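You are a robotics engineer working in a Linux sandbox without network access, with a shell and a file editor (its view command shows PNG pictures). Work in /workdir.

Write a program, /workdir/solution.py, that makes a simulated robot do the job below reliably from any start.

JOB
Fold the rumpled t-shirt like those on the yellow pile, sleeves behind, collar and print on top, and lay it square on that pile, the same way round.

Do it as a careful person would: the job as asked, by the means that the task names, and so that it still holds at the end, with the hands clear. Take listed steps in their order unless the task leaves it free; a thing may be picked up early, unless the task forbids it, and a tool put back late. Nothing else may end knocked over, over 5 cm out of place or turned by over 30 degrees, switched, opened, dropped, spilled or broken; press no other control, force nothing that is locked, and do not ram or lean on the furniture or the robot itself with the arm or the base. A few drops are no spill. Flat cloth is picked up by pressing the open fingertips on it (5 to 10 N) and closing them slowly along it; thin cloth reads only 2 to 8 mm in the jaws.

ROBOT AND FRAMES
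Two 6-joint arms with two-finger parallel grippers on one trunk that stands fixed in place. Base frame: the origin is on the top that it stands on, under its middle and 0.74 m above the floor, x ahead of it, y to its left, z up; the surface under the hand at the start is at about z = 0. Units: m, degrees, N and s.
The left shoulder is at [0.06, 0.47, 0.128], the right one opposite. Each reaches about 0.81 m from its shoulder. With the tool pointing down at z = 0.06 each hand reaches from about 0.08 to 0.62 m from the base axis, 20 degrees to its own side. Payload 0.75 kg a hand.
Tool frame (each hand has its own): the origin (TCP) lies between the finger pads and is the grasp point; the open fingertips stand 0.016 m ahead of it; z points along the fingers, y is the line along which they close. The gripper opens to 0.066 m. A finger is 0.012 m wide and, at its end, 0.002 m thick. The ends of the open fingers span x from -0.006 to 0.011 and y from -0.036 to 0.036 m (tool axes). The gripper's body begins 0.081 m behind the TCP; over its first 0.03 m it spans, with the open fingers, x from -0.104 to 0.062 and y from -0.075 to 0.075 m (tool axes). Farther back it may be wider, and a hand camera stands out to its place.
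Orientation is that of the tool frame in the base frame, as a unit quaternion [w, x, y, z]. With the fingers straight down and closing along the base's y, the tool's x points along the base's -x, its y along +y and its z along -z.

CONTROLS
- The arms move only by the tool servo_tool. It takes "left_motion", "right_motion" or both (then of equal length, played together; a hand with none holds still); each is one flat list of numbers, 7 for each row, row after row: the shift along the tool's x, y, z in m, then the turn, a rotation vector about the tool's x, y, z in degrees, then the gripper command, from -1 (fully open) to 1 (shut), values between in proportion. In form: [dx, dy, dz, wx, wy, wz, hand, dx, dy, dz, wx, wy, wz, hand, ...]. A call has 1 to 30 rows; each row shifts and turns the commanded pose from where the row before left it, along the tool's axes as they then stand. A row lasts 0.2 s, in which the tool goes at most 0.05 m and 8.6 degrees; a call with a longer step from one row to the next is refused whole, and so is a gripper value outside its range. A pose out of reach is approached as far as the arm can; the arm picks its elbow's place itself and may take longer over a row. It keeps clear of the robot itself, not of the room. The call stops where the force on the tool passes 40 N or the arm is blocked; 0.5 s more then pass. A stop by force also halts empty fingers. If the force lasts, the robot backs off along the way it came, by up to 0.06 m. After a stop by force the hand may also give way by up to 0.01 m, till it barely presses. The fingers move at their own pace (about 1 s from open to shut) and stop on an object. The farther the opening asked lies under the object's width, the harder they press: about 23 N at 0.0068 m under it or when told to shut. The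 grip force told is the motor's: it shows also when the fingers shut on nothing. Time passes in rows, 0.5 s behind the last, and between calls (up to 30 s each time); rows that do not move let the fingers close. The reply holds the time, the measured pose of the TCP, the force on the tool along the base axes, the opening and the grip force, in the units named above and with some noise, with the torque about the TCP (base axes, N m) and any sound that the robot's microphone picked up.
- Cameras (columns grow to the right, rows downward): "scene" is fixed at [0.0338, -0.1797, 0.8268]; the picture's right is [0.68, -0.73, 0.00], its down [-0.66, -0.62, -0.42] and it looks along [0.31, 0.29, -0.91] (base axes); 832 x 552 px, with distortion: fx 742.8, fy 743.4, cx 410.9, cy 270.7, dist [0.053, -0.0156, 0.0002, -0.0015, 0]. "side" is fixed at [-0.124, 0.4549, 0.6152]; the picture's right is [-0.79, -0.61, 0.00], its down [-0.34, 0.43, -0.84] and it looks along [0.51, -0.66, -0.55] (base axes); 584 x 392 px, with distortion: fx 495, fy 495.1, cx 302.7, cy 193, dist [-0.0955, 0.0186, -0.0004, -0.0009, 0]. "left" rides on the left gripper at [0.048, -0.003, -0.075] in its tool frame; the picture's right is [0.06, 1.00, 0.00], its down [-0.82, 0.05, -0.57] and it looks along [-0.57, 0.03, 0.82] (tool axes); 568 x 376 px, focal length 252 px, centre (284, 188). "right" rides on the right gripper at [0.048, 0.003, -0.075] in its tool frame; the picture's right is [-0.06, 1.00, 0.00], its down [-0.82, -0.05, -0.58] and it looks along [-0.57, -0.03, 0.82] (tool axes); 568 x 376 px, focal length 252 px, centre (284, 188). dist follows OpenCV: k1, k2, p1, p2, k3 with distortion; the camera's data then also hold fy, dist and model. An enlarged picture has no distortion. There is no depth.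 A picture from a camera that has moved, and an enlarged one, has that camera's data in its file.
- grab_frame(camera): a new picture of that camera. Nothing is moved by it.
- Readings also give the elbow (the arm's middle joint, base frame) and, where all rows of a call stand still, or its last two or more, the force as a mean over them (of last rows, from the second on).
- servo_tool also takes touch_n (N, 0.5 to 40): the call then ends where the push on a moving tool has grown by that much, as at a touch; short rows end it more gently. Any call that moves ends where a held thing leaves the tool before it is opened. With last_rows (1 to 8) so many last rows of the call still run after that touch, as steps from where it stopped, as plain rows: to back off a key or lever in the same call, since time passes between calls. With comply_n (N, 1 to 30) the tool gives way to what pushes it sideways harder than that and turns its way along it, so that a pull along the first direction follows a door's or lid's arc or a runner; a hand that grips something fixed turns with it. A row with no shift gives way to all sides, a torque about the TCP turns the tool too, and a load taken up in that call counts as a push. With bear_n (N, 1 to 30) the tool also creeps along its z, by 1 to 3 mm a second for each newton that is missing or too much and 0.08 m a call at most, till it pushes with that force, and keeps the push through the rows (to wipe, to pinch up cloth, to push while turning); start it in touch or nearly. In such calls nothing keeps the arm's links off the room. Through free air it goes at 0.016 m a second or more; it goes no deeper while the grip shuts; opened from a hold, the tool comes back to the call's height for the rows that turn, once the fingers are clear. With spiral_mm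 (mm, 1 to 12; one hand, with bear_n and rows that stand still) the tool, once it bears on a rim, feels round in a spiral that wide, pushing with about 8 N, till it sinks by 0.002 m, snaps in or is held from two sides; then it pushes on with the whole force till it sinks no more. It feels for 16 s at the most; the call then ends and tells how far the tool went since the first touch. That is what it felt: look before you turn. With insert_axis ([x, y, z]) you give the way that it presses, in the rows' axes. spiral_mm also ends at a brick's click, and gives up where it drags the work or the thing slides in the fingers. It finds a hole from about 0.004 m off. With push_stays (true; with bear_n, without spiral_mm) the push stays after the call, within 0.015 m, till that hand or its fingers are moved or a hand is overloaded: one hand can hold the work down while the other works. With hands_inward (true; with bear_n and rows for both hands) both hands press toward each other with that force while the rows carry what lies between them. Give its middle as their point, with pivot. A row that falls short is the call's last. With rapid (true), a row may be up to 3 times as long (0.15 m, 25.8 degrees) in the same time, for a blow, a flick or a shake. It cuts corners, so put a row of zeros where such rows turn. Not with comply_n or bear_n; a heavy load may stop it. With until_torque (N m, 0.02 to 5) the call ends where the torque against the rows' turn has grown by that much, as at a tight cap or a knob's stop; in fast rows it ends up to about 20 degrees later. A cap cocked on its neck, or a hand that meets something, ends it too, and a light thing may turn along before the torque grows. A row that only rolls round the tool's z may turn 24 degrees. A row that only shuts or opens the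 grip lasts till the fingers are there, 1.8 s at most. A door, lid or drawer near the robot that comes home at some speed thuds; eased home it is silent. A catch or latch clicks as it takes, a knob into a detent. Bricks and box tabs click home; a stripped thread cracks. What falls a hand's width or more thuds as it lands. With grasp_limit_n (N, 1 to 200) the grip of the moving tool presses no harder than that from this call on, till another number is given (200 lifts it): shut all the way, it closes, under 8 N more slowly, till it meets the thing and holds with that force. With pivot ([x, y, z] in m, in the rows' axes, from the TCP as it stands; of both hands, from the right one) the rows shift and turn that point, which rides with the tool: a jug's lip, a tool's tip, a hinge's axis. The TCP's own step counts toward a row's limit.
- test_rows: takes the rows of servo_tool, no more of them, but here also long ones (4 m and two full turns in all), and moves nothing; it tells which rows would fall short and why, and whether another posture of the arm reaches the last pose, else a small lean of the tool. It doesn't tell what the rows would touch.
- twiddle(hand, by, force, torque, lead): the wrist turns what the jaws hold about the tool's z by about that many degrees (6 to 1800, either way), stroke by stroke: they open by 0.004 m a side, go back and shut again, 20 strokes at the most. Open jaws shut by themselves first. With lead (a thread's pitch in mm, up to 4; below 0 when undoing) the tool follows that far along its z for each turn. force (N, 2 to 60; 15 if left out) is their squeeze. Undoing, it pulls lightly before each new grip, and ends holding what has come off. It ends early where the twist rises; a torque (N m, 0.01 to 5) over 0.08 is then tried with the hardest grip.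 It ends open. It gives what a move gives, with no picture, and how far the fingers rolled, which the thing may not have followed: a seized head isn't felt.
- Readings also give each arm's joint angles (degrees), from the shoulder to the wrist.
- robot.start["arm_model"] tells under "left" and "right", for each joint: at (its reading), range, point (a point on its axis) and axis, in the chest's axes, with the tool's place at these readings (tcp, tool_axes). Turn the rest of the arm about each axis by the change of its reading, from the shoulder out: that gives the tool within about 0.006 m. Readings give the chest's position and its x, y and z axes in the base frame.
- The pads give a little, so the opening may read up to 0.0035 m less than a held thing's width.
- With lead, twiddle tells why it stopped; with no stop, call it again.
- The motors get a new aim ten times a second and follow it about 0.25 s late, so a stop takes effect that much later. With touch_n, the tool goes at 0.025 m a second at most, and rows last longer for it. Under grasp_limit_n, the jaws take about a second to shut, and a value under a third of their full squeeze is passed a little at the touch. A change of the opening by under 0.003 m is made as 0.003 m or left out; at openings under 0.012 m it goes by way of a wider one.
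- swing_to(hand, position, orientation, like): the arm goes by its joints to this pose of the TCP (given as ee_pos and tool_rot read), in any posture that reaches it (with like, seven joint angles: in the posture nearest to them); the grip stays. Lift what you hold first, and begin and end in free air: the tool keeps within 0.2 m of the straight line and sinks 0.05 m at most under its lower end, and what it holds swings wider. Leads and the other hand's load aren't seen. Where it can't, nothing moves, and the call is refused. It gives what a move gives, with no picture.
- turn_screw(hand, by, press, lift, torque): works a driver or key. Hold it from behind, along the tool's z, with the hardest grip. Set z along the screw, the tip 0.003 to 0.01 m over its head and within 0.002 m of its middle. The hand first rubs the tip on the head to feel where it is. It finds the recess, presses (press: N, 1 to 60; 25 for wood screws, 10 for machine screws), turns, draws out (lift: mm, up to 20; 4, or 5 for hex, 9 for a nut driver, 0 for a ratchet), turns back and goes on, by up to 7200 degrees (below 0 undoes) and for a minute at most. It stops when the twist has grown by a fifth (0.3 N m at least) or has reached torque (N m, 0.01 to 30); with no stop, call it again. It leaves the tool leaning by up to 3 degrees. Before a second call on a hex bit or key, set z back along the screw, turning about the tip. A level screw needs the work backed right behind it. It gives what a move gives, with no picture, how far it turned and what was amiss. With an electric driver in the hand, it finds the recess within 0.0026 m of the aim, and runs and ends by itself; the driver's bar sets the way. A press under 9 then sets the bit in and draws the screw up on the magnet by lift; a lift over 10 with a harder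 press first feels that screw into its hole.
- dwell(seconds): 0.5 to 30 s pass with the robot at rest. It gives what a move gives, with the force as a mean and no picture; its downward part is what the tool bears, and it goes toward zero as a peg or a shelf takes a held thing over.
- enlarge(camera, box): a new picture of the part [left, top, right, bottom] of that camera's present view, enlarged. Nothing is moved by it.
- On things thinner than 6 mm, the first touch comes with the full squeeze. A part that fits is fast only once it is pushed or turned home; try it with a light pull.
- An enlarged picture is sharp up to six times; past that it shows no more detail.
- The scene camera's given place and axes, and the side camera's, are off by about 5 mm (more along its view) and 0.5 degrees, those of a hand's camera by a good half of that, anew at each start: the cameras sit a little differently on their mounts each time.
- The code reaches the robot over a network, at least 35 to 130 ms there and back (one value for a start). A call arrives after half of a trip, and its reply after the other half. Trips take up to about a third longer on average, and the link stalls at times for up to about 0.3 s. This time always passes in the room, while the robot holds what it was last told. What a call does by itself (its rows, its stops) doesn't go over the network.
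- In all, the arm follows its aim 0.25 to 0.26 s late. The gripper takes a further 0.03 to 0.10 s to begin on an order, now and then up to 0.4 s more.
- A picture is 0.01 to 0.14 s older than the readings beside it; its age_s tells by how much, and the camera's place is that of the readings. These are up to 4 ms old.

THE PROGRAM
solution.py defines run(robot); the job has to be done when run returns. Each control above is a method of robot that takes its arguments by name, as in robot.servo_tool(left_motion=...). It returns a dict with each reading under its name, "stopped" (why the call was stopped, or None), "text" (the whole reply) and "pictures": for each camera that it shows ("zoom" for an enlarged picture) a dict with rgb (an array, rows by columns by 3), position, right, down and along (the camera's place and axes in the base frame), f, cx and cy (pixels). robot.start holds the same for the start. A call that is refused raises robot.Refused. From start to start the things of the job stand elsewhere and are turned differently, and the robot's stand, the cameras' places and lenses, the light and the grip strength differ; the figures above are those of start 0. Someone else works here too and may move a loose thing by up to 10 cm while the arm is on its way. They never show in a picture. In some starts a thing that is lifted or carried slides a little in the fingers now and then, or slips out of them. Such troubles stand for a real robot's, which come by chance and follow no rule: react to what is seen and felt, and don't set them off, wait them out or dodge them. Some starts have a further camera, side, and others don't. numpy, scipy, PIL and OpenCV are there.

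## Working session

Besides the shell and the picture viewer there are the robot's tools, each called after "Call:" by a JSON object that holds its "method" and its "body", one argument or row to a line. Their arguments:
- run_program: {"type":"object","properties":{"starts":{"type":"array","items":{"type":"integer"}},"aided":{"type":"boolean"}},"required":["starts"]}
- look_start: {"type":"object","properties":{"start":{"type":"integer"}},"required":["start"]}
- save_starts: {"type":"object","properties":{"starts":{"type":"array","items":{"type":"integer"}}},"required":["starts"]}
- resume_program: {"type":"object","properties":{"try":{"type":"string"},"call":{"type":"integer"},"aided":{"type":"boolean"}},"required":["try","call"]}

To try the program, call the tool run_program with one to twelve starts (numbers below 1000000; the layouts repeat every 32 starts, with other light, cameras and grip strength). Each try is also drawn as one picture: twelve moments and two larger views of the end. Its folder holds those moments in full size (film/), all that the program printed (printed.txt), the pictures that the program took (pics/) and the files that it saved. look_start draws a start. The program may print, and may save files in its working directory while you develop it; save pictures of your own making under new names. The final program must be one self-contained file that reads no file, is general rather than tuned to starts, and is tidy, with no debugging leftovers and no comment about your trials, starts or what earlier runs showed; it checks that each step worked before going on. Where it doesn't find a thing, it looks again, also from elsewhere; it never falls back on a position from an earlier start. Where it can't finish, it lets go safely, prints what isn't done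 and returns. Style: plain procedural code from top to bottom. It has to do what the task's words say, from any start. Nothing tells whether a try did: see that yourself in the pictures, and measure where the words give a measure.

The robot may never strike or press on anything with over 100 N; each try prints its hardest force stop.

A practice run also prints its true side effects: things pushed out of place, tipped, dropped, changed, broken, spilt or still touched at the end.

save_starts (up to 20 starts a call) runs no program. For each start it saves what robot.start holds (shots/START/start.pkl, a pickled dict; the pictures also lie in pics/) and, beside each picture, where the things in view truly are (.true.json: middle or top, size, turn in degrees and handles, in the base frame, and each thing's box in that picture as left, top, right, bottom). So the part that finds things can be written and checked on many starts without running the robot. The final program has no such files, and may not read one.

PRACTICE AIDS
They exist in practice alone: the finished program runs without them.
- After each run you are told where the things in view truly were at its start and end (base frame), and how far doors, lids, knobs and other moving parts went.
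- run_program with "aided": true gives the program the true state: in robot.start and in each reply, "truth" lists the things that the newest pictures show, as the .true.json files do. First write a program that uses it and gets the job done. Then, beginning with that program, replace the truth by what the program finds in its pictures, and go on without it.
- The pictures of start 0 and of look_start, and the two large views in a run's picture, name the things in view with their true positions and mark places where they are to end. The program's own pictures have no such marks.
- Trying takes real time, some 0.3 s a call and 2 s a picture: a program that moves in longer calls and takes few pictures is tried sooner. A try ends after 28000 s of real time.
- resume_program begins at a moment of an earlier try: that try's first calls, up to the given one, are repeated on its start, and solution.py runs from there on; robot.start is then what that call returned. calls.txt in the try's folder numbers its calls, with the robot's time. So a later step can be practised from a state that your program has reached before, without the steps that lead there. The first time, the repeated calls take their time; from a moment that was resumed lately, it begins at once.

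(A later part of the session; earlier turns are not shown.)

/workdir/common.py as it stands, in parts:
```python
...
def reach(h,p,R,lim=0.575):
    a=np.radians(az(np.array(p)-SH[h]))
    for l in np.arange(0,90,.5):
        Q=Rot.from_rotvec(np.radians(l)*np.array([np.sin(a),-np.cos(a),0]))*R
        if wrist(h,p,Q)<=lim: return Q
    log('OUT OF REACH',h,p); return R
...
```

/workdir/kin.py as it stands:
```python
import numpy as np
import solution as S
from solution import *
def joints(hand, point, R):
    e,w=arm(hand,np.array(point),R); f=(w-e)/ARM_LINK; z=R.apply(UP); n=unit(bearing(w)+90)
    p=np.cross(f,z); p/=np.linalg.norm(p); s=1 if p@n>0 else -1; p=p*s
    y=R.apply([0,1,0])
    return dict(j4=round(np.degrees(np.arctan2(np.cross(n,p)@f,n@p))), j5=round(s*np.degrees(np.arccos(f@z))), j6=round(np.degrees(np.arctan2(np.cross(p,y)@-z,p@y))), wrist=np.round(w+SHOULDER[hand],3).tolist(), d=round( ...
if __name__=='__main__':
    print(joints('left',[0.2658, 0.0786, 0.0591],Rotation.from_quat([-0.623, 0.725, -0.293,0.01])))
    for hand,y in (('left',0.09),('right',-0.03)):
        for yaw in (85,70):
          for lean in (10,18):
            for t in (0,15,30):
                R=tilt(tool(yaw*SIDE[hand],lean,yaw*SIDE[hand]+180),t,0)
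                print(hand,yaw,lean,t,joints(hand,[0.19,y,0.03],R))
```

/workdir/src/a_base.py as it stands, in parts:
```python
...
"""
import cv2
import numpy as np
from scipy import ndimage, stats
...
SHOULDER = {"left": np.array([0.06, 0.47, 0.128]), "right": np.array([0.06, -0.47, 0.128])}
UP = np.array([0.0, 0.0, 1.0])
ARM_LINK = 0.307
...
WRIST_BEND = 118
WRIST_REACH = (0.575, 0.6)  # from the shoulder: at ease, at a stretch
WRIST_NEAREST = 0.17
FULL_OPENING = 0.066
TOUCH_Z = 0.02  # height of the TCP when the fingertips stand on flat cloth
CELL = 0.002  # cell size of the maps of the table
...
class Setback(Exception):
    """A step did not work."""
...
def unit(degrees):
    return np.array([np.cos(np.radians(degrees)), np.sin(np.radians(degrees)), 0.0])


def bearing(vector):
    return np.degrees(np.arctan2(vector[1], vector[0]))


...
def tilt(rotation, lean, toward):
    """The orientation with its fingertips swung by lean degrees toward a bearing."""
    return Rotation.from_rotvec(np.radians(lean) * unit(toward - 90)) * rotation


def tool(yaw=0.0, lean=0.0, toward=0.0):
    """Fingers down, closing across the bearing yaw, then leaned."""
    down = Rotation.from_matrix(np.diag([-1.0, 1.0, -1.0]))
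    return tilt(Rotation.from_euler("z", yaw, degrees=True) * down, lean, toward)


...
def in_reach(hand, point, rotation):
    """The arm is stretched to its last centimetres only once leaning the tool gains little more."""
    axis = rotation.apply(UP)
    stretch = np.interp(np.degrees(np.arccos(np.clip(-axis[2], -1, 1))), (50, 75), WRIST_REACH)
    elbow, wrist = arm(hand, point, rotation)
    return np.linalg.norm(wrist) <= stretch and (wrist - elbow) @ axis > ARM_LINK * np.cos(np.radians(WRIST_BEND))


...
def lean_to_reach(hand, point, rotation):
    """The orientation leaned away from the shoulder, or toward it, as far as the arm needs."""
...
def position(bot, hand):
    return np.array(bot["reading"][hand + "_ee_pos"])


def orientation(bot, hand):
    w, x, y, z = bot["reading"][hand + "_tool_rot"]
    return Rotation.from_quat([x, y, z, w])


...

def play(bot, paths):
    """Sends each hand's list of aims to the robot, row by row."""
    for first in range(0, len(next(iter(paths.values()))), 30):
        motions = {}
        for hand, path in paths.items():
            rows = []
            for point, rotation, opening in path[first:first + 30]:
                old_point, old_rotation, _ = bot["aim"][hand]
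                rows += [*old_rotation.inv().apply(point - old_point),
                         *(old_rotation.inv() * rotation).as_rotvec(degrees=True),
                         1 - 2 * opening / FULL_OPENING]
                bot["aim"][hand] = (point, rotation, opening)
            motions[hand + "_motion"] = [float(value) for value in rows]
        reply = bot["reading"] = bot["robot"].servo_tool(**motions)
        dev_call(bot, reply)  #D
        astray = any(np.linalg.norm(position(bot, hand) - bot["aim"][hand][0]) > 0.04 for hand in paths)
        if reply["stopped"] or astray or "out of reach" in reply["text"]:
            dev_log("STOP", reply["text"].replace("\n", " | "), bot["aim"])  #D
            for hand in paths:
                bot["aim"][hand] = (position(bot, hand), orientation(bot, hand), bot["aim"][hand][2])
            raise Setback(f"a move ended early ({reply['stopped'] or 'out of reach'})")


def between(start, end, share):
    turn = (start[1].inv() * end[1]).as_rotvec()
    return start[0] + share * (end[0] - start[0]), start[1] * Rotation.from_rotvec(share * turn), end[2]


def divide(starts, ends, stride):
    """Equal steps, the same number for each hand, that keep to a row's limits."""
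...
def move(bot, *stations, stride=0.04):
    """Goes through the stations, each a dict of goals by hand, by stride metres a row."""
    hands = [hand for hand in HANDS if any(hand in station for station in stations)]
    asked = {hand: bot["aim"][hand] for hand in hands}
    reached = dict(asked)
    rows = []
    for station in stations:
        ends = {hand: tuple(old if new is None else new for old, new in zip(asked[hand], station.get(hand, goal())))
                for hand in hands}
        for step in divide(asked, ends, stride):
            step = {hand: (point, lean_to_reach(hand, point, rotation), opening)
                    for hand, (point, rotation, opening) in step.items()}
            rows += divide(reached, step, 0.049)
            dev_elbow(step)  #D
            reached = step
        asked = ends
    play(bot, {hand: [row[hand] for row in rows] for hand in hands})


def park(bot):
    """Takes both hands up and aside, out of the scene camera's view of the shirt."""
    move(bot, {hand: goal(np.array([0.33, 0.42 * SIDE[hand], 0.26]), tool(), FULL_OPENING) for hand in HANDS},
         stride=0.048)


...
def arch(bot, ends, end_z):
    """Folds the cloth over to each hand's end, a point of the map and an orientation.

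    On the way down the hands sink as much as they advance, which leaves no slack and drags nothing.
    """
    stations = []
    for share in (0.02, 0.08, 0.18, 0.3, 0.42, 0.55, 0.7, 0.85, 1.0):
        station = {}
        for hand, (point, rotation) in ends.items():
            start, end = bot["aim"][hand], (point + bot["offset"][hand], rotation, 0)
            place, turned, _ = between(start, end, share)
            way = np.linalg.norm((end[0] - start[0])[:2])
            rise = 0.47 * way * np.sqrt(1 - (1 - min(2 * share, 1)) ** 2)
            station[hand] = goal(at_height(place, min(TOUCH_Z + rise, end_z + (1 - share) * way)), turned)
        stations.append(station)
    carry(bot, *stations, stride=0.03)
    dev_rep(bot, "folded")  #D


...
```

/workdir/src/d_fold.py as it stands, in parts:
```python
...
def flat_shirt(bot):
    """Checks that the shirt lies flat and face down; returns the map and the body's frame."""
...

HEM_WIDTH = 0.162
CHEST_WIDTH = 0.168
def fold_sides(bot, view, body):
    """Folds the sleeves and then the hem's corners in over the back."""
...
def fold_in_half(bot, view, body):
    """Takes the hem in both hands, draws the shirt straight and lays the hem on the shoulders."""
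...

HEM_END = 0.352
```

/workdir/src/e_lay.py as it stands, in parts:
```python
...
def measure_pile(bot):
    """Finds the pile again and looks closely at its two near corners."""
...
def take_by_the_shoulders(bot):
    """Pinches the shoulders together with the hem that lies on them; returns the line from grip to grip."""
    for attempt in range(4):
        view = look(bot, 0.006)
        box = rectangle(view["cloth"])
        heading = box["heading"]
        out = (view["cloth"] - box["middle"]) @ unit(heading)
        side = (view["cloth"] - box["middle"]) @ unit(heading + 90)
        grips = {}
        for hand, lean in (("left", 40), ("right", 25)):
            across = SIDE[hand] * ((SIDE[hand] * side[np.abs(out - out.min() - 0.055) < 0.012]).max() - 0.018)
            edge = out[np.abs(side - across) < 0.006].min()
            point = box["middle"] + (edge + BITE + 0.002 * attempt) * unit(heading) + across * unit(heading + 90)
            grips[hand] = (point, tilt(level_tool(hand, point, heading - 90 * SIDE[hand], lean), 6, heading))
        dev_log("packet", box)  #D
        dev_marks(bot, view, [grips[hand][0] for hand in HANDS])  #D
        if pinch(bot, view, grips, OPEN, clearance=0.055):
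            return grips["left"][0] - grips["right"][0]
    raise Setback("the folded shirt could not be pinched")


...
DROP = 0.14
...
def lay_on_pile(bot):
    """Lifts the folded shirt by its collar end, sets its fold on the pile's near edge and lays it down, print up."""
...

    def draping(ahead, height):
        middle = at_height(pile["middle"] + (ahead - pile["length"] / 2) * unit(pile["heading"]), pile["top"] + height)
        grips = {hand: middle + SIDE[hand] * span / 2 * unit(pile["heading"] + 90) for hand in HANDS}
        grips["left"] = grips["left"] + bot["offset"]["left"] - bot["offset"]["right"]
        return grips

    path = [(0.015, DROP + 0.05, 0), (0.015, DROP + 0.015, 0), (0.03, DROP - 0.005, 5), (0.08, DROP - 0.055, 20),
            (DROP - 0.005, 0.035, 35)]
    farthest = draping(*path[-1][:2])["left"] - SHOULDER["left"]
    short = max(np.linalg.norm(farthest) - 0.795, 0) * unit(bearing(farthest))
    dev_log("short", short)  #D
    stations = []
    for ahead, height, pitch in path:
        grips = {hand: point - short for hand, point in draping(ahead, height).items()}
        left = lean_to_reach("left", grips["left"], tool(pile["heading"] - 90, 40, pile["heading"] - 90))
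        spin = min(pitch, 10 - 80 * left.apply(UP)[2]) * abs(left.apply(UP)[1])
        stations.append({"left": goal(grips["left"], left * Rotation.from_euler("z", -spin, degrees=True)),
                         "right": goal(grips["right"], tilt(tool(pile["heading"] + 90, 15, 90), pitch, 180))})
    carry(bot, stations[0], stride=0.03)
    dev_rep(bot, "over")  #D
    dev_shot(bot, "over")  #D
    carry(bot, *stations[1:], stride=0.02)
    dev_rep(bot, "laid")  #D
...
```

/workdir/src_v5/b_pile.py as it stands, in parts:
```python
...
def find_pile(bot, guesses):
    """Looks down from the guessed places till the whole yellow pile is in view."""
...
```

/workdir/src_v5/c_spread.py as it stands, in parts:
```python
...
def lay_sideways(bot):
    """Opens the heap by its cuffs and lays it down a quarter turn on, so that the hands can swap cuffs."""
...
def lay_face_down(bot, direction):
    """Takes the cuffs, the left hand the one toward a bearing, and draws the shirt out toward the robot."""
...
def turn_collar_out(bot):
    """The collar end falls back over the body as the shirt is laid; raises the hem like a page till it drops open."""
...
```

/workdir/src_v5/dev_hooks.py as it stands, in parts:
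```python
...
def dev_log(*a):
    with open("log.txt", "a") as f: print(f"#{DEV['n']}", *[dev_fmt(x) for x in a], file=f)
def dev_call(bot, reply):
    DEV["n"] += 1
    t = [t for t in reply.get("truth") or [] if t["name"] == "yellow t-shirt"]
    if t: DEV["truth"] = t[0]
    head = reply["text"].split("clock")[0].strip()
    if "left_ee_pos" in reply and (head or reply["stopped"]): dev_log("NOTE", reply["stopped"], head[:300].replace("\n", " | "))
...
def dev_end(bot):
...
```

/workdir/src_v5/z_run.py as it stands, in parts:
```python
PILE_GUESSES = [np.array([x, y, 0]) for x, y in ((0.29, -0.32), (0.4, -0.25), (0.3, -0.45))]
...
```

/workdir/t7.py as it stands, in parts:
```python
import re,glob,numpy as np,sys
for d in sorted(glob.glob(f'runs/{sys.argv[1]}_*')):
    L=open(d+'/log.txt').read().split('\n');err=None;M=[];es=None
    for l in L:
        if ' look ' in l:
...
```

```bash
cd /workdir; cat runs/046_*/log.txt runs/047_*/log.txt | cut -c1-260 | grep -E "STOP|pinch|hung|fold|over|laid|END|short|fine"; ./multi.py last2 'packet|marks|hung|over|laid|above|from' 300
```

```text
#11 pinch t=153.4 l: p=[0.5584, 0.1025, 0.0167] miss=[-0.0009, -0.0047] Fz=9.3 gap=0.0028; r: p=[0.5721, -0.0064, 0.0258] miss=[-0.0019, 0.0026] Fz=8.7 gap=0.0028;
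#13 folded t=159.5 l: p=[0.2235, 0.0844, 0.0424] e=[0.0033, 0.0001, 0.0074] F=[3.0, -2.1, 3.4] gap=0.0028; r: p=[0.234, -0.0222, 0.044] e=[0.0021, 0.0037, 0.009] F=[1.9, 0.7, 3.7] gap=0.0025;
#25 pile fine {middle=[0.3054, -0.3605, 0.0] heading=2.6026 length=0.1970 width=0.1762 top=0.0600} top est 0.0401
#39 pinch t=190.7 l: p=[0.2277, 0.1092, 0.0149] miss=[0.0008, -0.001] Fz=6.4 gap=0.0051; r: p=[0.2246, -0.0219, 0.0243] miss=[-0.0005, 0.0009] Fz=7.1 gap=0.0051;
#40 hung t=193.9 l: p=[0.3415, 0.1148, 0.2416] e=[-0.004, 0.0005, 0.0016] F=[-10.6, 6.5, -6.6] gap=0.0048; r: p=[0.3379, -0.0265, 0.2427] e=[-0.0052, -0.0002, 0.0027] F=[-10.0, -11.9, -6.8] gap=0.003;
#41 hung hem [[0.356, 0.052, 0.233], [0.41, 0.073, 0.15]] cuffs [[0.356, 0.08, 0.191], [0.345, 0.028, 0.159]] neck [0.335, 0.041, 0.233] top 0.2510 corners [[0.337, -0.042], [0.408, -0.013], [0.385, 0.145], [0.352, 0.151]]
#41 short [0.0074, -0.0206, 0.0]
#42 over t=197.5 l: p=[0.211, -0.2824, 0.2482] e=[0.0016, 0.0003, -0.0018] F=[-6.6, 22.0, -3.1] gap=0.0048; r: p=[0.2196, -0.4106, 0.2484] e=[0.0019, 0.002, -0.0016] F=[8.2, 2.1, 4.3] gap=0.003;
#43 over hem [[0.248, -0.337, 0.249], [0.29, -0.284, 0.139]] cuffs [[0.229, -0.322, 0.197], [0.235, -0.371, 0.17]] neck [0.202, -0.351, 0.23] top 0.2560 corners [[0.198, -0.311], [0.217, -0.433], [0.313, -0.36], [0.244, -0.25]]
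#44 STOP clock: 200.5 | left_ee_pos: [0.3205, -0.2781, 0.1003] | left_tool_rot: [0.498, 0.469, 0.576, -0.448] | left_wrist_force: [-2.8, 9.7, 11.2] | left_wrist_torque: [0.13, 0.01, 0.34] | left_finger_gap: 0.0046 | left_grasp_force: 24.8 | left_joint angles: 
#10 pinch t=154.3 l: p=[0.527, 0.0739, 0.0252] miss=[-0.0013, -0.0021] Fz=9.0 gap=0.0018; r: p=[0.5157, -0.0181, 0.0233] miss=[-0.0017, 0.0031] Fz=6.1 gap=0.0024;
#12 STOP clock: 160.3 | left_ee_pos: [0.2709, 0.0964, 0.0719] | left_tool_rot: [0.364, 0.711, 0.597, -0.074] | left_wrist_force: [4.9, -3.9, 2.3] | left_wrist_torque: [0.17, 0.27, -0.04] | left_finger_gap: 0.0016 | left_grasp_force: 31.9 | left_joint angles: [
    fold_in_half(bot, view, body)
  File "solution.py", line 780, in fold_in_half
    fold_over(bot, ends, 0.035)
  File "solution.py", line 234, in fold_over
```

View /workdir/v/a.png

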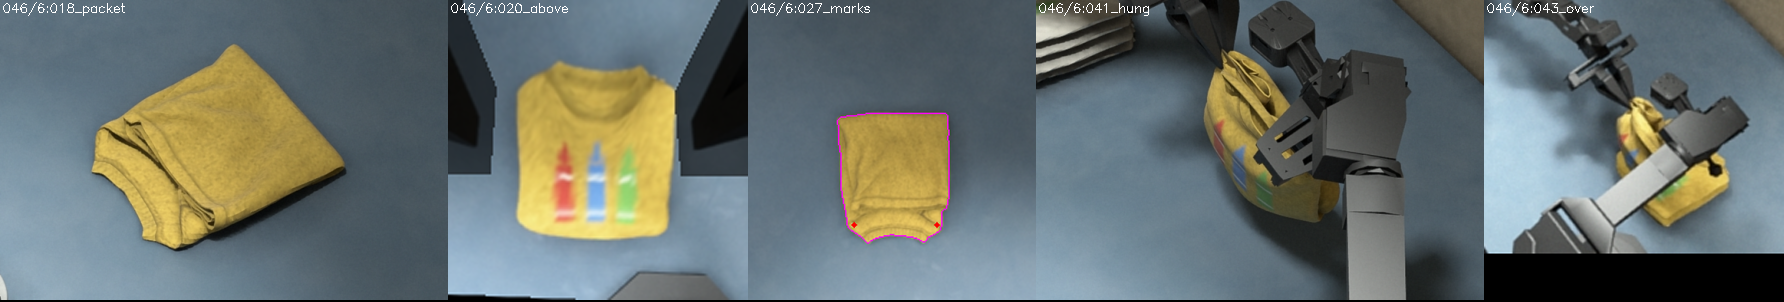

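```bash
cd /workdir; cat > stops.sh <<'E'
#!/bin/bash
for d in "$@"; do grep STOP $d/log.txt | python3 -c "
import sys,re
for l in sys.stdin:
    p=l.split(' | '); print('$d',p[0][:150],[x for x in p[1:] if re.search('ee_pos|joint angles|reach|stopped|row',x)])"; done
E
chmod +x stops.sh; ./stops.sh runs/046* runs/047* runs/042*
```

```text
runs/046_start6 #44 STOP clock: 200.5 ['left_ee_pos: [0.3205, -0.2781, 0.1003]', 'left_joint angles: [67.3, 70.2, 0.0, 30.0, 106.1, 14.3, -105.2]', 'left hand out of reach, approached as far as the arm can: row 12 (row 12: joint 2 at its end (1 is at the shoulder); short by 0.009 m and 2.0 degrees)', 'right_ee_pos: [0.3364, -0.4042, 0.0947]', 'right_joint angles: [1.6, 13.6, 0.0, 107.2, 16.9, 93.6, -91.0]']
runs/047_start30 #12 STOP clock: 160.3 ['left_ee_pos: [0.2709, 0.0964, 0.0719]', 'left_joint angles: [60.2, 3.0, 0.0, 130.9, 17.6, 2.6, -57.0]', "left hand out of reach, approached as far as the arm can: row 19 (row 19: the arm can't take that pose from this posture; short by 0.005 m and 0.0 degrees)", 'right_ee_pos: [0.2588, -0.0021, 0.0819]', 'right_joint angles: [72.0, 14.5, 0.0, 112.4, -53.5, 16.1, 27.3]']
runs/042_start30 #21 STOP clock: 172.1 ['left_ee_pos: [0.1566, 0.1558, 0.0702]', 'left_joint angles: [68.7, -13.5, 0.0, 147.9, 47.9, 9.2, -71.7]', "left hand out of reach, approached as far as the arm can: row 19 (row 19: the arm can't take that pose from this posture; short by 0.007 m and 2.0 degrees)", 'right_ee_pos: [0.1347, -0.0145, 0.0828]', 'right_joint angles: [84.7, 14.7, 0.0, 101.3, -12.7, 47.9, 1.8]']
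```

```bash
cd /workdir; python3 - <<'E'
p='src/a_base.py'; s=open(p).read()
old=s[s.index('def play(bot'):s.index('def between(')]
new='''def send(bot, rows):
    """Sends up to 30 rows, each a dict of aims by hand."""
    motions = {hand + "_motion": [] for hand in rows[0]}
    for row in rows:
        for hand, (point, rotation, opening) in row.items():
            old_point, old_rotation, _ = bot["aim"][hand]
            motions[hand + "_motion"] += [*old_rotation.inv().apply(point - old_point).tolist(),
                                          *(old_rotation.inv() * rotation).as_rotvec(degrees=True).tolist(),
                                          1 - 2 * opening / FULL_OPENING]
        bot["aim"].update(row)
    bot["reading"] = bot["robot"].servo_tool(**motions)
    dev_call(bot, bot["reading"])  #D
    return bot["reading"]


def play(bot, rows):
    """Plays the rows; goes on past one that an arm misses only narrowly."""
    while rows:
        reply = send(bot, rows[:30])
        missed = re.findall(r"(left|right) hand out of reach.*?row (\\d+)", reply["text"])
        done = min([int(number) for _, number in missed] + [30, len(rows)])
        row, rows = rows[done - 1], rows[done:]
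        bot["aim"].update(row)
        astray = max(np.linalg.norm(position(bot, hand) - row[hand][0]) for hand in row) > 0.035
        if reply["stopped"] or astray or missed:  #D
            dev_log("STOP", reply["text"].replace("\\n", " | "), bot["aim"])  #D
        for hand in row if reply["stopped"] or astray else dict(missed):
            bot["aim"][hand] = (position(bot, hand), orientation(bot, hand), row[hand][2])
        if reply["stopped"] or astray:
            raise Setback(f"a move ended early ({reply['stopped'] or 'out of reach'})")
        if missed and rows:
            rows = divide(bot["aim"], rows[0], 0.049) + rows[1:]


'''
s=s.replace(old,new).replace('''    play(bot, {hand: [row[hand] for row in rows] for hand in hands})''','''    play(bot, rows)''').replace('import cv2\n','import re\n\nimport cv2\n')
s=s.replace('''    return np.linalg.norm(wrist) <= stretch and (wrist - elbow) @ axis > ARM_LINK * np.cos(np.radians(WRIST_BEND))''',
'''    return (np.linalg.norm(wrist) <= stretch and elbow[2] > ELBOW_LOWEST
            and (wrist - elbow) @ axis > ARM_LINK * np.cos(np.radians(WRIST_BEND)))''').replace("WRIST_NEAREST = 0.17\n","WRIST_NEAREST = 0.17\nELBOW_LOWEST = 0.072  # above the shoulder\n")
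s=s.replace('''            place, turned, _ = between(start, end, share)
            way =''','''            place, turned = between(start, end, share)[0], between(start, end, min(2 * share, 1))[1]
            way =''')
open(p,'w').write(s)
p='src/d_fold.py'; s=open(p).read()
s=s.replace("HEM_END = 0.352","HEM_END = 0.375").replace("HEM_WIDTH = 0.162","HEM_WIDTH = 0.168")
open(p,'w').write(s)
p='src/e_lay.py'; s=open(p).read()
s=s.replace('(("left", 40), ("right", 25))','(("left", 52), ("right", 22))').replace("- 0.795, 0)","- 0.79, 0)").replace("(DROP - 0.005, 0.035, 35)","(DROP - 0.01, 0.042, 35)")
open(p,'w').write(s)
E
cat > src/exp9.txt <<'E'

def work(bot):
    bot["pile"] = find_pile(bot, PILE_GUESSES)
    lay_sideways(bot)
    lay_face_down(bot, 0)
    turn_collar_out(bot)
    view, body = flat_shirt(bot)
    view, body = fold_sides(bot, view, body)
    fold_in_half(bot, view, body)
    park(bot)
    measure_pile(bot)
    lay_on_pile(bot)
    dev_end(bot)
E
./mk.sh exp8.txt; python3 - <<'E'
from kin import *
for z in (0.09,0.1,0.11,0.13,0.16):
  for r in np.arange(0.81,0.7,-0.002):
    p=SHOULDER['left']*[1,1,0]+r*unit(-70)+z*UP
    try: R=lean_to_reach('left',p,tool(-90,40,-90)); print(z,round(r,3),joints('left',p,R)); break
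    except Setback: pass
for l in (22,40,52): print(joints('left',[0.22,0.1,0.02],tilt(tool(-90,l,-90),6,0)),joints('right',[0.22,-0.03,0.02],tilt(tool(90,l,90),6,0)))
E
```

```text
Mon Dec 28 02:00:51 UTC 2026
0.09 0.786 {'j4': -76, 'j5': 17, 'j6': -92, 'wrist': [0.306, -0.077, 0.141], 'd': np.float64(0.6)}
0.1 0.788 {'j4': -81, 'j5': 17, 'j6': -97, 'wrist': [0.306, -0.077, 0.145], 'd': np.float64(0.6)}
0.11 0.79 {'j4': 89, 'j5': -17, 'j6': 73, 'wrist': [0.306, -0.077, 0.145], 'd': np.float64(0.6)}
0.13 0.792 {'j4': 76, 'j5': -17, 'j6': 59, 'wrist': [0.306, -0.077, 0.15], 'd': np.float64(0.6)}
0.16 0.792 {'j4': 70, 'j5': -18, 'j6': 54, 'wrist': [0.306, -0.076, 0.168], 'd': np.float64(0.6)}
{'j4': -10, 'j5': 24, 'j6': -35, 'wrist': [0.201, 0.175, 0.204], 'd': np.float64(0.336)} {'j4': 5, 'j5': 29, 'j6': 26, 'wrist': [0.201, -0.105, 0.204], 'd': np.float64(0.399)}
{'j4': 85, 'j5': -15, 'j6': 57, 'wrist': [0.204, 0.229, 0.172], 'd': np.float64(0.285)} {'j4': 77, 'j5': 12, 'j6': 100, 'wrist': [0.204, -0.159, 0.172], 'd': np.float64(0.346)}
{'j4': 51, 'j5': -30, 'j6': 20, 'wrist': [0.207, 0.258, 0.142], 'd': np.float64(0.259)} {'j4': -49, 'j5': -24, 'j6': -25, 'wrist': [0.207, -0.188, 0.142], 'd': np.float64(0.319)}
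```

Call:
{"method": "resume_program", "body": {
  "try": "037_start6",
  "call": 91,
  "aided": true
}}

```text
start 6: the program ran to its end; ended at 173 s after 26 calls; force stops 0; side effects: none; picture: runs/048_start6/film.png
truly, at the start (base frame, m): yellow t-shirt middle [0.313, 0.099, 0.023], its own corners (two of the hem, then the upper outer ends) [[0.398, 0.133, 0.002], [0.319, 0.18, 0.015], [0.244, 0.177, 0.011], [0.364, 0.005, 0.001]], the middle of its top edge [0.202, 0.115, 0.015], 24% lying open; folded white t-shirt middle [0.323, 0.457, 0.071], turned -91.0 degrees; folded white t-shirt middle [0.324, 0.454, 0.05], turned -90.0 degrees; folded yellow t-shirt middle [0.303, -0.365, 0.051], turned -90.0 degrees; folded white t-shirt middle [0.322, 0.449, 0.03], turned -89.0 degrees; folded yellow t-shirt middle [0.303, -0.371, 0.03], turned -89.0 degrees; folded yellow t-shirt middle [0.308, -0.366, 0.01], turned -91.0 degrees; folded white t-shirt middle [0.328, 0.455, 0.01], turned -91.0 degrees
truly, at the end (base frame, m): yellow t-shirt middle [0.312, 0.034, 0.014], its own corners (two of the hem, then the upper outer ends) [[0.237, 0.038, 0.01], [0.23, -0.012, 0.01], [0.288, 0.068, 0.02], [0.308, 0.013, 0.006]], the middle of its top edge [0.211, 0.03, 0.002], 28% lying open; folded white t-shirt middle [0.323, 0.457, 0.071], turned -91.0 degrees; folded white t-shirt middle [0.324, 0.454, 0.05], turned -90.0 degrees; folded yellow t-shirt middle [0.303, -0.365, 0.051], turned -90.0 degrees; folded white t-shirt middle [0.322, 0.449, 0.03], turned -89.0 degrees; folded yellow t-shirt middle [0.303, -0.371, 0.03], turned -89.0 degrees; folded white t-shirt middle [0.328, 0.455, 0.01], turned -91.0 degrees; folded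 yellow t-shirt middle [0.308, -0.366, 0.01], turned -91.0 degrees; caddy cross wall middle [0.455, -0.763, 0.037], turned 0.0 degrees; marker plate middle [0.335, -0.79, 0.008], turned -90.0 degrees
Setback("the cloth lies out of the left hand's reach") lay_on_pile
```

```bash
cd /workdir; ./stops.sh runs/048*; cat runs/048_*/log.txt | cut -c1-260 | grep -E "pinch|hung|fold|over|laid|END|short|fine"; ./multi.py last1 'packet|marks|hung|over|laid|above|from' 300
```

```text
#10 pinch t=152.9 l: p=[0.5618, 0.1036, 0.0168] miss=[0.0005, -0.0036] Fz=8.7 gap=0.0025; r: p=[0.5736, -0.0066, 0.0264] miss=[-0.0004, 0.0024] Fz=6.1 gap=0.0028;
#12 folded t=158.7 l: p=[0.2002, 0.0811, 0.0443] e=[0.0019, -0.0021, 0.0093] F=[2.4, -2.0, 4.6] gap=0.0023; r: p=[0.2121, -0.0208, 0.0448] e=[0.0031, 0.0062, 0.0098] F=[1.7, 1.1, 2.5] gap=0.0028;
#24 pile fine {middle=[0.3054, -0.3575, 0.0] heading=0.4040 length=0.1970 width=0.1785 top=0.0600} top est 0.0410
```

View /workdir/v/a.png

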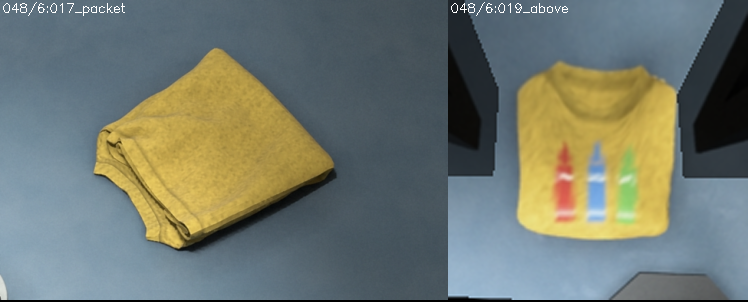

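```bash
cd /workdir; python3 - <<'E'
p='src/e_lay.py'; s=open(p).read()
s=s.replace('("left", 52)','("left", 50)').replace('tool(pile["heading"] - 90, 40, pile["heading"] - 90))','tool(pile["heading"] - 82, 40, bearing(farthest)))')
open(p,'w').write(s)
E
./mk.sh exp8.txt
```

```text
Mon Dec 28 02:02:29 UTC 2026
```

Call:
{"method": "resume_program", "body": {
  "try": "037_start6",
  "call": 91,
  "aided": true
}}

```text
start 6: the program ran to its end; ended at 257 s after 97 calls; force stops 0; side effects: none; picture: runs/049_start6/film.png
truly, at the start (base frame, m): yellow t-shirt middle [0.313, 0.099, 0.023], its own corners (two of the hem, then the upper outer ends) [[0.398, 0.133, 0.002], [0.319, 0.18, 0.015], [0.244, 0.177, 0.011], [0.364, 0.005, 0.001]], the middle of its top edge [0.202, 0.115, 0.015], 24% lying open; folded white t-shirt middle [0.323, 0.457, 0.071], turned -91.0 degrees; folded white t-shirt middle [0.324, 0.454, 0.05], turned -90.0 degrees; folded yellow t-shirt middle [0.303, -0.365, 0.051], turned -90.0 degrees; folded white t-shirt middle [0.322, 0.449, 0.03], turned -89.0 degrees; folded yellow t-shirt middle [0.303, -0.371, 0.03], turned -89.0 degrees; folded yellow t-shirt middle [0.308, -0.366, 0.01], turned -91.0 degrees; folded white t-shirt middle [0.328, 0.455, 0.01], turned -91.0 degrees
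truly, at the end (base frame, m): yellow t-shirt middle [0.314, 0.039, 0.013], its own corners (two of the hem, then the upper outer ends) [[0.226, 0.083, 0.006], [0.23, -0.007, 0.01], [0.3, 0.077, 0.025], [0.309, 0.02, 0.006]], the middle of its top edge [0.217, 0.037, 0.002], 28% lying open; folded white t-shirt middle [0.322, 0.449, 0.03], turned -89.0 degrees; folded white t-shirt middle [0.324, 0.454, 0.05], turned -90.0 degrees; folded white t-shirt middle [0.323, 0.457, 0.071], turned -91.0 degrees; folded white t-shirt middle [0.328, 0.455, 0.01], turned -91.0 degrees; folded yellow t-shirt middle [0.303, -0.365, 0.051], turned -90.0 degrees; folded yellow t-shirt middle [0.308, -0.366, 0.01], turned -91.0 degrees; folded yellow t-shirt middle [0.303, -0.371, 0.03], turned -89.0 degrees
Setback('the folded shirt could not be pinched') lay_on_pile
```

```bash
cd /workdir; ./stops.sh runs/049*; cat runs/049_*/log.txt | cut -c1-260 | grep -E "pinch|hung|fold|over|laid|END|short|fine"; ./multi.py last1 'packet|marks|hung|over|laid|above|from' 300
```

```text
#11 pinch t=153.4 l: p=[0.5578, 0.1024, 0.0168] miss=[-0.0015, -0.0048] Fz=9.4 gap=0.003; r: p=[0.5718, -0.0065, 0.0258] miss=[-0.0022, 0.0025] Fz=8.9 gap=0.0028;
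#13 folded t=159.1 l: p=[0.2005, 0.0835, 0.043] e=[0.0032, 0.0003, 0.008] F=[1.7, -1.0, 4.2] gap=0.0028; r: p=[0.2113, -0.0237, 0.0446] e=[0.0023, 0.0033, 0.0096] F=[0.9, 1.5, 3.3] gap=0.0028;
#25 pile fine {middle=[0.3083, -0.3594, 0.0] heading=3.2519 length=0.1970 width=0.1763 top=0.0600} top est 0.0399
#41 pinch t=188.7 l: p=[0.2207, 0.1299, 0.0142] miss=[-0.0003, 0.0009] Fz=6.1 gap=0.0; r: p=[0.2263, -0.0159, 0.0272] miss=[0.0033, 0.0021] Fz=10.7 gap=0.0083;
#59 pinch t=210.1 l: p=[0.229, 0.1376, 0.0146] miss=[-0.0009, 0.0012] Fz=4.4 gap=0.0; r: p=[0.2403, -0.0149, 0.0264] miss=[0.0052, 0.0008] Fz=10.9 gap=0.0087;
#77 pinch t=231.6 l: p=[0.2367, 0.1464, 0.0133] miss=[-0.0004, 0.0007] Fz=5.6 gap=0.0; r: p=[0.2416, -0.0196, 0.0261] miss=[0.0017, -0.0006] Fz=7.0 gap=0.0078;
#95 pinch t=253.8 l: p=[0.2383, 0.1494, 0.012] miss=[-0.0017, 0.0014] Fz=6.1 gap=0.0; r: p=[0.2464, -0.0184, 0.026] miss=[0.0044, 0.0006] Fz=10.1 gap=0.0083;
    raise Setback("the folded shirt could not be pinched")
<run_path>.Setback: the folded shirt could not be pinched
```

View /workdir/v/a.png

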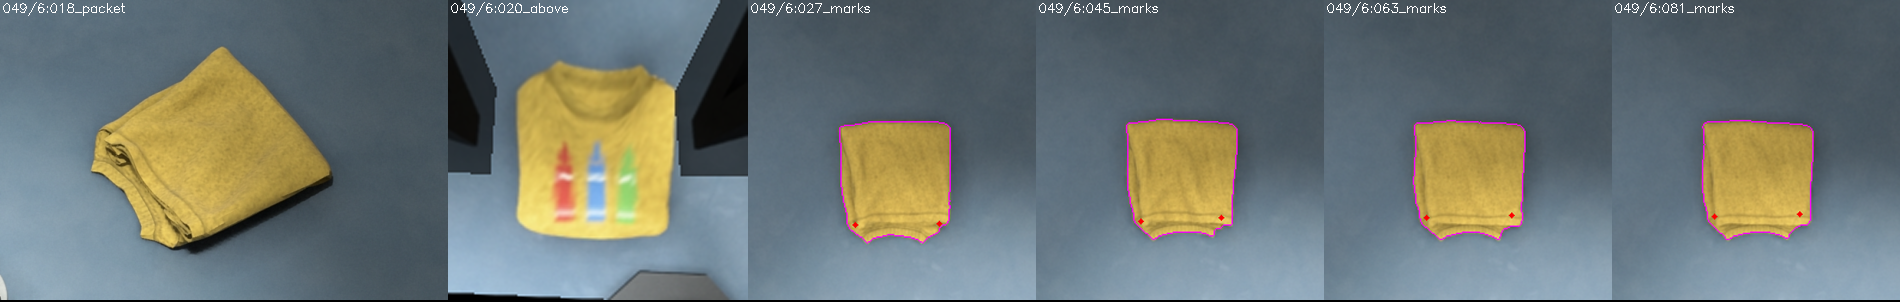

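```bash
cd /workdir; sed -i 's/("left", 50), ("right", 22)/("left", 28), ("right", 26)/' src/e_lay.py; grep match runs/049*/log.txt | tail -4; ./mk.sh exp8.txt
```

```text
#65 match left [0.2361, 0.1087] shift [0.002, 0.014] total [0.001, 0.037] score 0.8940
#66 match right [0.2399, -0.034] shift [0.0, 0.0] total [0.0, 0.015] score 0.9528
#83 match left [0.238, 0.108] shift [0.002, 0.01] total [0.002, 0.04] score 0.8950
#84 match right [0.242, -0.034] shift [0.0, 0.0] total [0.0, 0.015] score 0.9543
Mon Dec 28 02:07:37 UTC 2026
```

Call:
{"method": "resume_program", "body": {
  "try": "037_start6",
  "call": 91,
  "aided": true
}}

```text
start 6: the program ran to its end; ended at 214 s after 51 calls; force stops 0; side effects: none; picture: runs/050_start6/film.png
truly, at the start (base frame, m): yellow t-shirt middle [0.313, 0.099, 0.023], its own corners (two of the hem, then the upper outer ends) [[0.398, 0.133, 0.002], [0.319, 0.18, 0.015], [0.244, 0.177, 0.011], [0.364, 0.005, 0.001]], the middle of its top edge [0.202, 0.115, 0.015], 24% lying open; folded white t-shirt middle [0.323, 0.457, 0.071], turned -91.0 degrees; folded white t-shirt middle [0.324, 0.454, 0.05], turned -90.0 degrees; folded yellow t-shirt middle [0.303, -0.365, 0.051], turned -90.0 degrees; folded white t-shirt middle [0.322, 0.449, 0.03], turned -89.0 degrees; folded yellow t-shirt middle [0.303, -0.371, 0.03], turned -89.0 degrees; folded yellow t-shirt middle [0.308, -0.366, 0.01], turned -91.0 degrees; folded white t-shirt middle [0.328, 0.455, 0.01], turned -91.0 degrees
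truly, at the end (base frame, m): yellow t-shirt middle [0.271, -0.358, 0.084], its own corners (two of the hem, then the upper outer ends) [[0.258, -0.464, 0.057], [0.336, -0.378, 0.102], [0.278, -0.329, 0.07], [0.259, -0.343, 0.099]], the middle of its top edge [0.339, -0.361, 0.094], 21% lying open; folded white t-shirt middle [0.323, 0.457, 0.071], turned -91.0 degrees; folded yellow t-shirt middle [0.303, -0.365, 0.051], turned -90.0 degrees; folded white t-shirt middle [0.324, 0.454, 0.05], turned -90.0 degrees; folded yellow t-shirt middle [0.303, -0.371, 0.03], turned -89.0 degrees; folded white t-shirt middle [0.322, 0.449, 0.03], turned -89.0 degrees; folded yellow t-shirt middle [0.308, -0.366, 0.01], turned -91.0 degrees; folded white t-shirt middle [0.328, 0.455, 0.01], turned -91.0 degrees; caddy cross wall middle [0.455, -0.763, 0.037], turned 0.0 degrees; marker plate middle [0.335, -0.79, 0.008], turned -90.0 degrees
```

```bash
cd /workdir; ./stops.sh runs/050*; cat runs/050_*/log.txt | cut -c1-260 | grep -E "pinch|hung|fold|over|laid|END|short|fine"; ./multi.py last1 'packet|marks|hung|over|laid|above|from' 300
```

```text
#11 pinch t=153.6 l: p=[0.5586, 0.1025, 0.0168] miss=[-0.0007, -0.0047] Fz=7.6 gap=0.0028; r: p=[0.5723, -0.006, 0.0258] miss=[-0.0017, 0.003] Fz=9.0 gap=0.0028;
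#13 folded t=159.6 l: p=[0.2, 0.0834, 0.0424] e=[0.0027, 0.0002, 0.0074] F=[2.0, -0.7, 4.8] gap=0.0028; r: p=[0.2112, -0.0238, 0.0436] e=[0.0022, 0.0032, 0.0086] F=[1.2, 1.1, 3.9] gap=0.0025;
#25 pile fine {middle=[0.3061, -0.3574, 0.0] heading=0.0087 length=0.1970 width=0.1794 top=0.0600} top est 0.0371
#36 pinch t=187.9 l: p=[0.2258, 0.0896, 0.0238] miss=[0.0028, -0.0014] Fz=8.6 gap=0.0062; r: p=[0.2286, -0.0163, 0.0283] miss=[0.0016, 0.0017] Fz=8.6 gap=0.0071;
#37 hung t=190.9 l: p=[0.3362, 0.0987, 0.2428] e=[-0.0053, 0.0017, 0.0028] F=[-10.1, 9.0, -6.8] gap=0.003; r: p=[0.3431, -0.019, 0.2429] e=[-0.0018, -0.0013, 0.0029] F=[-10.1, -12.4, -7.9] gap=0.0067;
#38 hung hem [[0.385, 0.038, 0.22], [0.34, 0.003, 0.232]] cuffs [[0.381, 0.069, 0.149], [0.336, 0.015, 0.144]] neck [0.332, 0.03, 0.227] top 0.2460 corners [[0.323, 0.091], [0.333, -0.049], [0.378, -0.054], [0.429, 0.089]]
#38 short [0.0119, -0.0337, 0.0]
#39 over t=194.4 l: p=[0.2084, -0.2778, 0.2454] e=[0.0008, -0.0032, -0.0046] F=[-2.3, 26.6, -4.8] gap=0.003; r: p=[0.215, -0.391, 0.2492] e=[0.0043, 0.0017, -0.0008] F=[8.2, 2.0, 4.0] gap=0.0067;
#40 over hem [[0.243, -0.446, 0.134], [0.208, -0.369, 0.237]] cuffs [[0.265, -0.328, 0.138], [0.21, -0.361, 0.151]] neck [0.206, -0.345, 0.235] top 0.2540 corners [[0.187, -0.431], [0.249, -0.449], [0.301, -0.319], [0.231, -0.276]]
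#41 laid t=197.5 l: p=[0.316, -0.2762, 0.1003] e=[-0.0066, -0.0016, -0.0017] F=[-10.1, 26.1, 3.1] gap=0.003; r: p=[0.323, -0.393, 0.1047] e=[-0.0027, -0.0003, 0.0027] F=[-10.9, 0.4, -0.9] gap=0.0067;
#42 laid hem [[0.258, -0.465, 0.057], [0.316, -0.371, 0.105]] cuffs [[0.278, -0.331, 0.069], [0.262, -0.344, 0.099]] neck [0.316, -0.345, 0.106] top 0.1230 corners [[0.199, -0.423], [0.258, -0.465], [0.348, -0.277], [0.27, -0.261]]
#50 END hem [[0.258, -0.464, 0.057], [0.336, -0.378, 0.102]] cuffs [[0.278, -0.329, 0.07], [0.259, -0.343, 0.099]] neck [0.339, -0.361, 0.094] top 0.1210 corners [[0.19, -0.406], [0.258, -0.464], [0.366, -0.313], [0.268, -0.259]]
```

View /workdir/v/a.png

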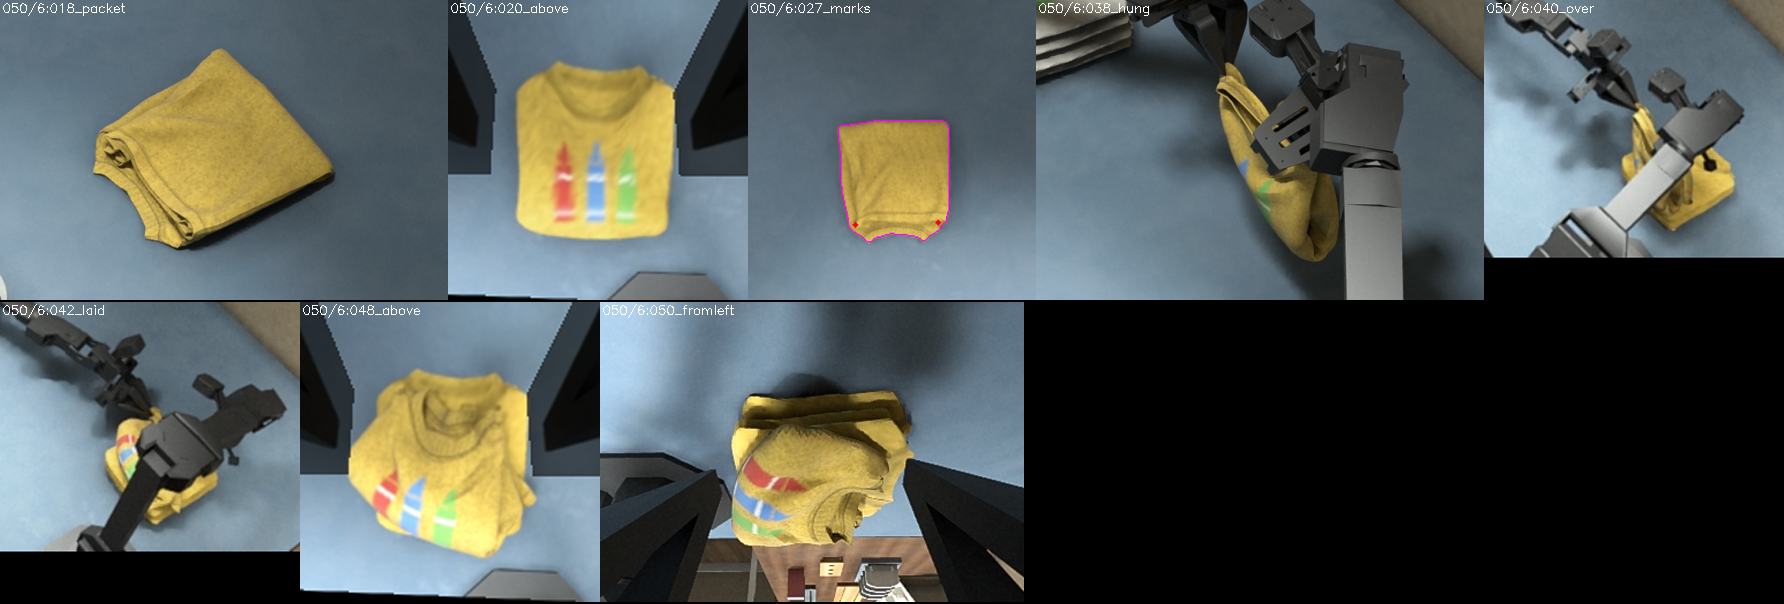

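```bash
cd /workdir; for s in 0 1 6 7 9 14 22 30; do echo "== $s"; grep -E "look" runs/037_start$s/log.txt | tail -1 | sed 's/.*own//' | cut -c1-130; grep -E "over t|over hem|laid hem|END hem" runs/037_start$s/log.txt | sed -E 's/e=\[[^]]*\] F=\[[^]]*\]//g; s/corners.*//' | cut -c1-200; done
```

```text
== 0
 [[0.2010 0.0470 0.0100] [0.1950 -0.0240 0.0050] [0.2960 0.0500 0.0170] [0.3070 -0.0140 0.0100]] neck [0.1870 -0.0030 0.0020] 0.27
#128 over t=199.9 l: p=[0.3689, -0.2452, 0.262]  gap=0.0046; r: p=[0.4012, -0.4109, 0.2916]  gap=0.0057;
== 1
 [[0.2530 0.1270 0.0100] [0.2210 0.0310 0.0200] [0.3260 0.1020 0.0210] [0.3090 0.0430 0.0160]] neck [0.2140 0.0840 0.0020] 0.2900 
#164 over t=241.7 l: p=[0.3989, -0.2285, 0.27]  gap=0.0019; r: p=[0.4038, -0.3901, 0.2798]  gap=0.0052;
== 6
 [[0.2250 0.0350 0.0050] [0.2380 -0.0410 0.0250] [0.2830 0.0640 0.0210] [0.3030 0.0090 0.0060]] neck [0.2050 0.0250 0.0020] 0.3000
#125 over t=189.8 l: p=[0.374, -0.2464, 0.2598]  gap=0.0037; r: p=[0.4082, -0.3983, 0.2826]  gap=0.0053;
== 7
 [[0.2120 0.1740 0.0090] [0.1990 0.1040 0.0050] [0.3130 0.0880 0.0100] [0.3270 0.0820 0.0080]] neck [0.2080 0.1320 0.0020] 0.2700 
#129 over t=191.3 l: p=[0.3349, -0.211, 0.2741]  gap=0.0028; r: p=[0.3448, -0.3679, 0.2748]  gap=0.0031;
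== 9
 [[0.2190 0.0610 0.0040] [0.2030 -0.0100 0.0080] [0.3170 0.0440 0.0210] [0.3310 0.0180 0.0040]] neck [0.2050 0.0450 0.0020] 0.2900
#123 over t=194.3 l: p=[0.3816, -0.239, 0.2631]  gap=0.0054; r: p=[0.4074, -0.4122, 0.2863]  gap=0.0048;
== 14
 [[0.1850 0.1470 0.0040] [0.2120 0.0530 0.0160] [0.2900 0.1410 0.0180] [0.2630 0.0660 0.0190]] neck [0.1880 0.0870 0.0020] 0.2700 
#171 over t=257.6 l: p=[0.3864, -0.2292, 0.2738]  gap=0.0023; r: p=[0.3976, -0.3869, 0.2753]  gap=0.0049;
== 22
 [[0.2140 0.1430 0.0150] [0.1840 0.0340 0.0200] [0.3060 0.1070 0.0270] [0.2830 0.0750 0.0080]] neck [0.2170 0.1000 0.0030] 0.2700 
#123 over t=188.9 l: p=[0.3528, -0.1929, 0.2766]  gap=0.0019; r: p=[0.3532, -0.356, 0.2774]  gap=0.0035;
== 30
 [[0.2000 0.0460 0.0140] [0.1720 0.0150 0.0090] [0.2540 0.0980 0.0200] [0.2440 0.0340 0.0140]] neck [0.1630 0.0500 0.0020] 0.2700 
#121 over t=191.2 l: p=[0.3878, -0.2338, 0.2682]  gap=0.004; r: p=[0.3953, -0.3754, 0.277]  gap=0.0048;
```

```bash
cd /workdir; head -3 runs/046_start6/calls.txt | cut -c1-200; sed -n 112,124p runs/046_start6/calls.txt | cut -c1-100; ls runs/046_start6 | grep state; sed -n '/def take_by_the_fold/,$p' src_v5/e_lay.py | head -3
```

```text
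1 1.8 s servo_tool
2 1.9 s grab_frame
3 2.7 s servo_tool
112 169.4 s servo_tool
113 169.5 s grab_frame
114 171.3 s servo_tool
115 171.3 s grab_frame
116 172.5 s servo_tool
117 173.7 s servo_tool
118 173.8 s grab_frame
119 178.1 s servo_tool
120 178.1 s grab_frame
121 178.2 s grab_frame
122 179.2 s servo_tool
123 180.4 s servo_tool
124 181.2 s servo_tool
state_002.pkl
state_027.pkl
def take_by_the_fold(bot):
    """Pinches the two far corners of the folded shirt; returns the bearing of its fold's normal."""
    for attempt in range(4):
```

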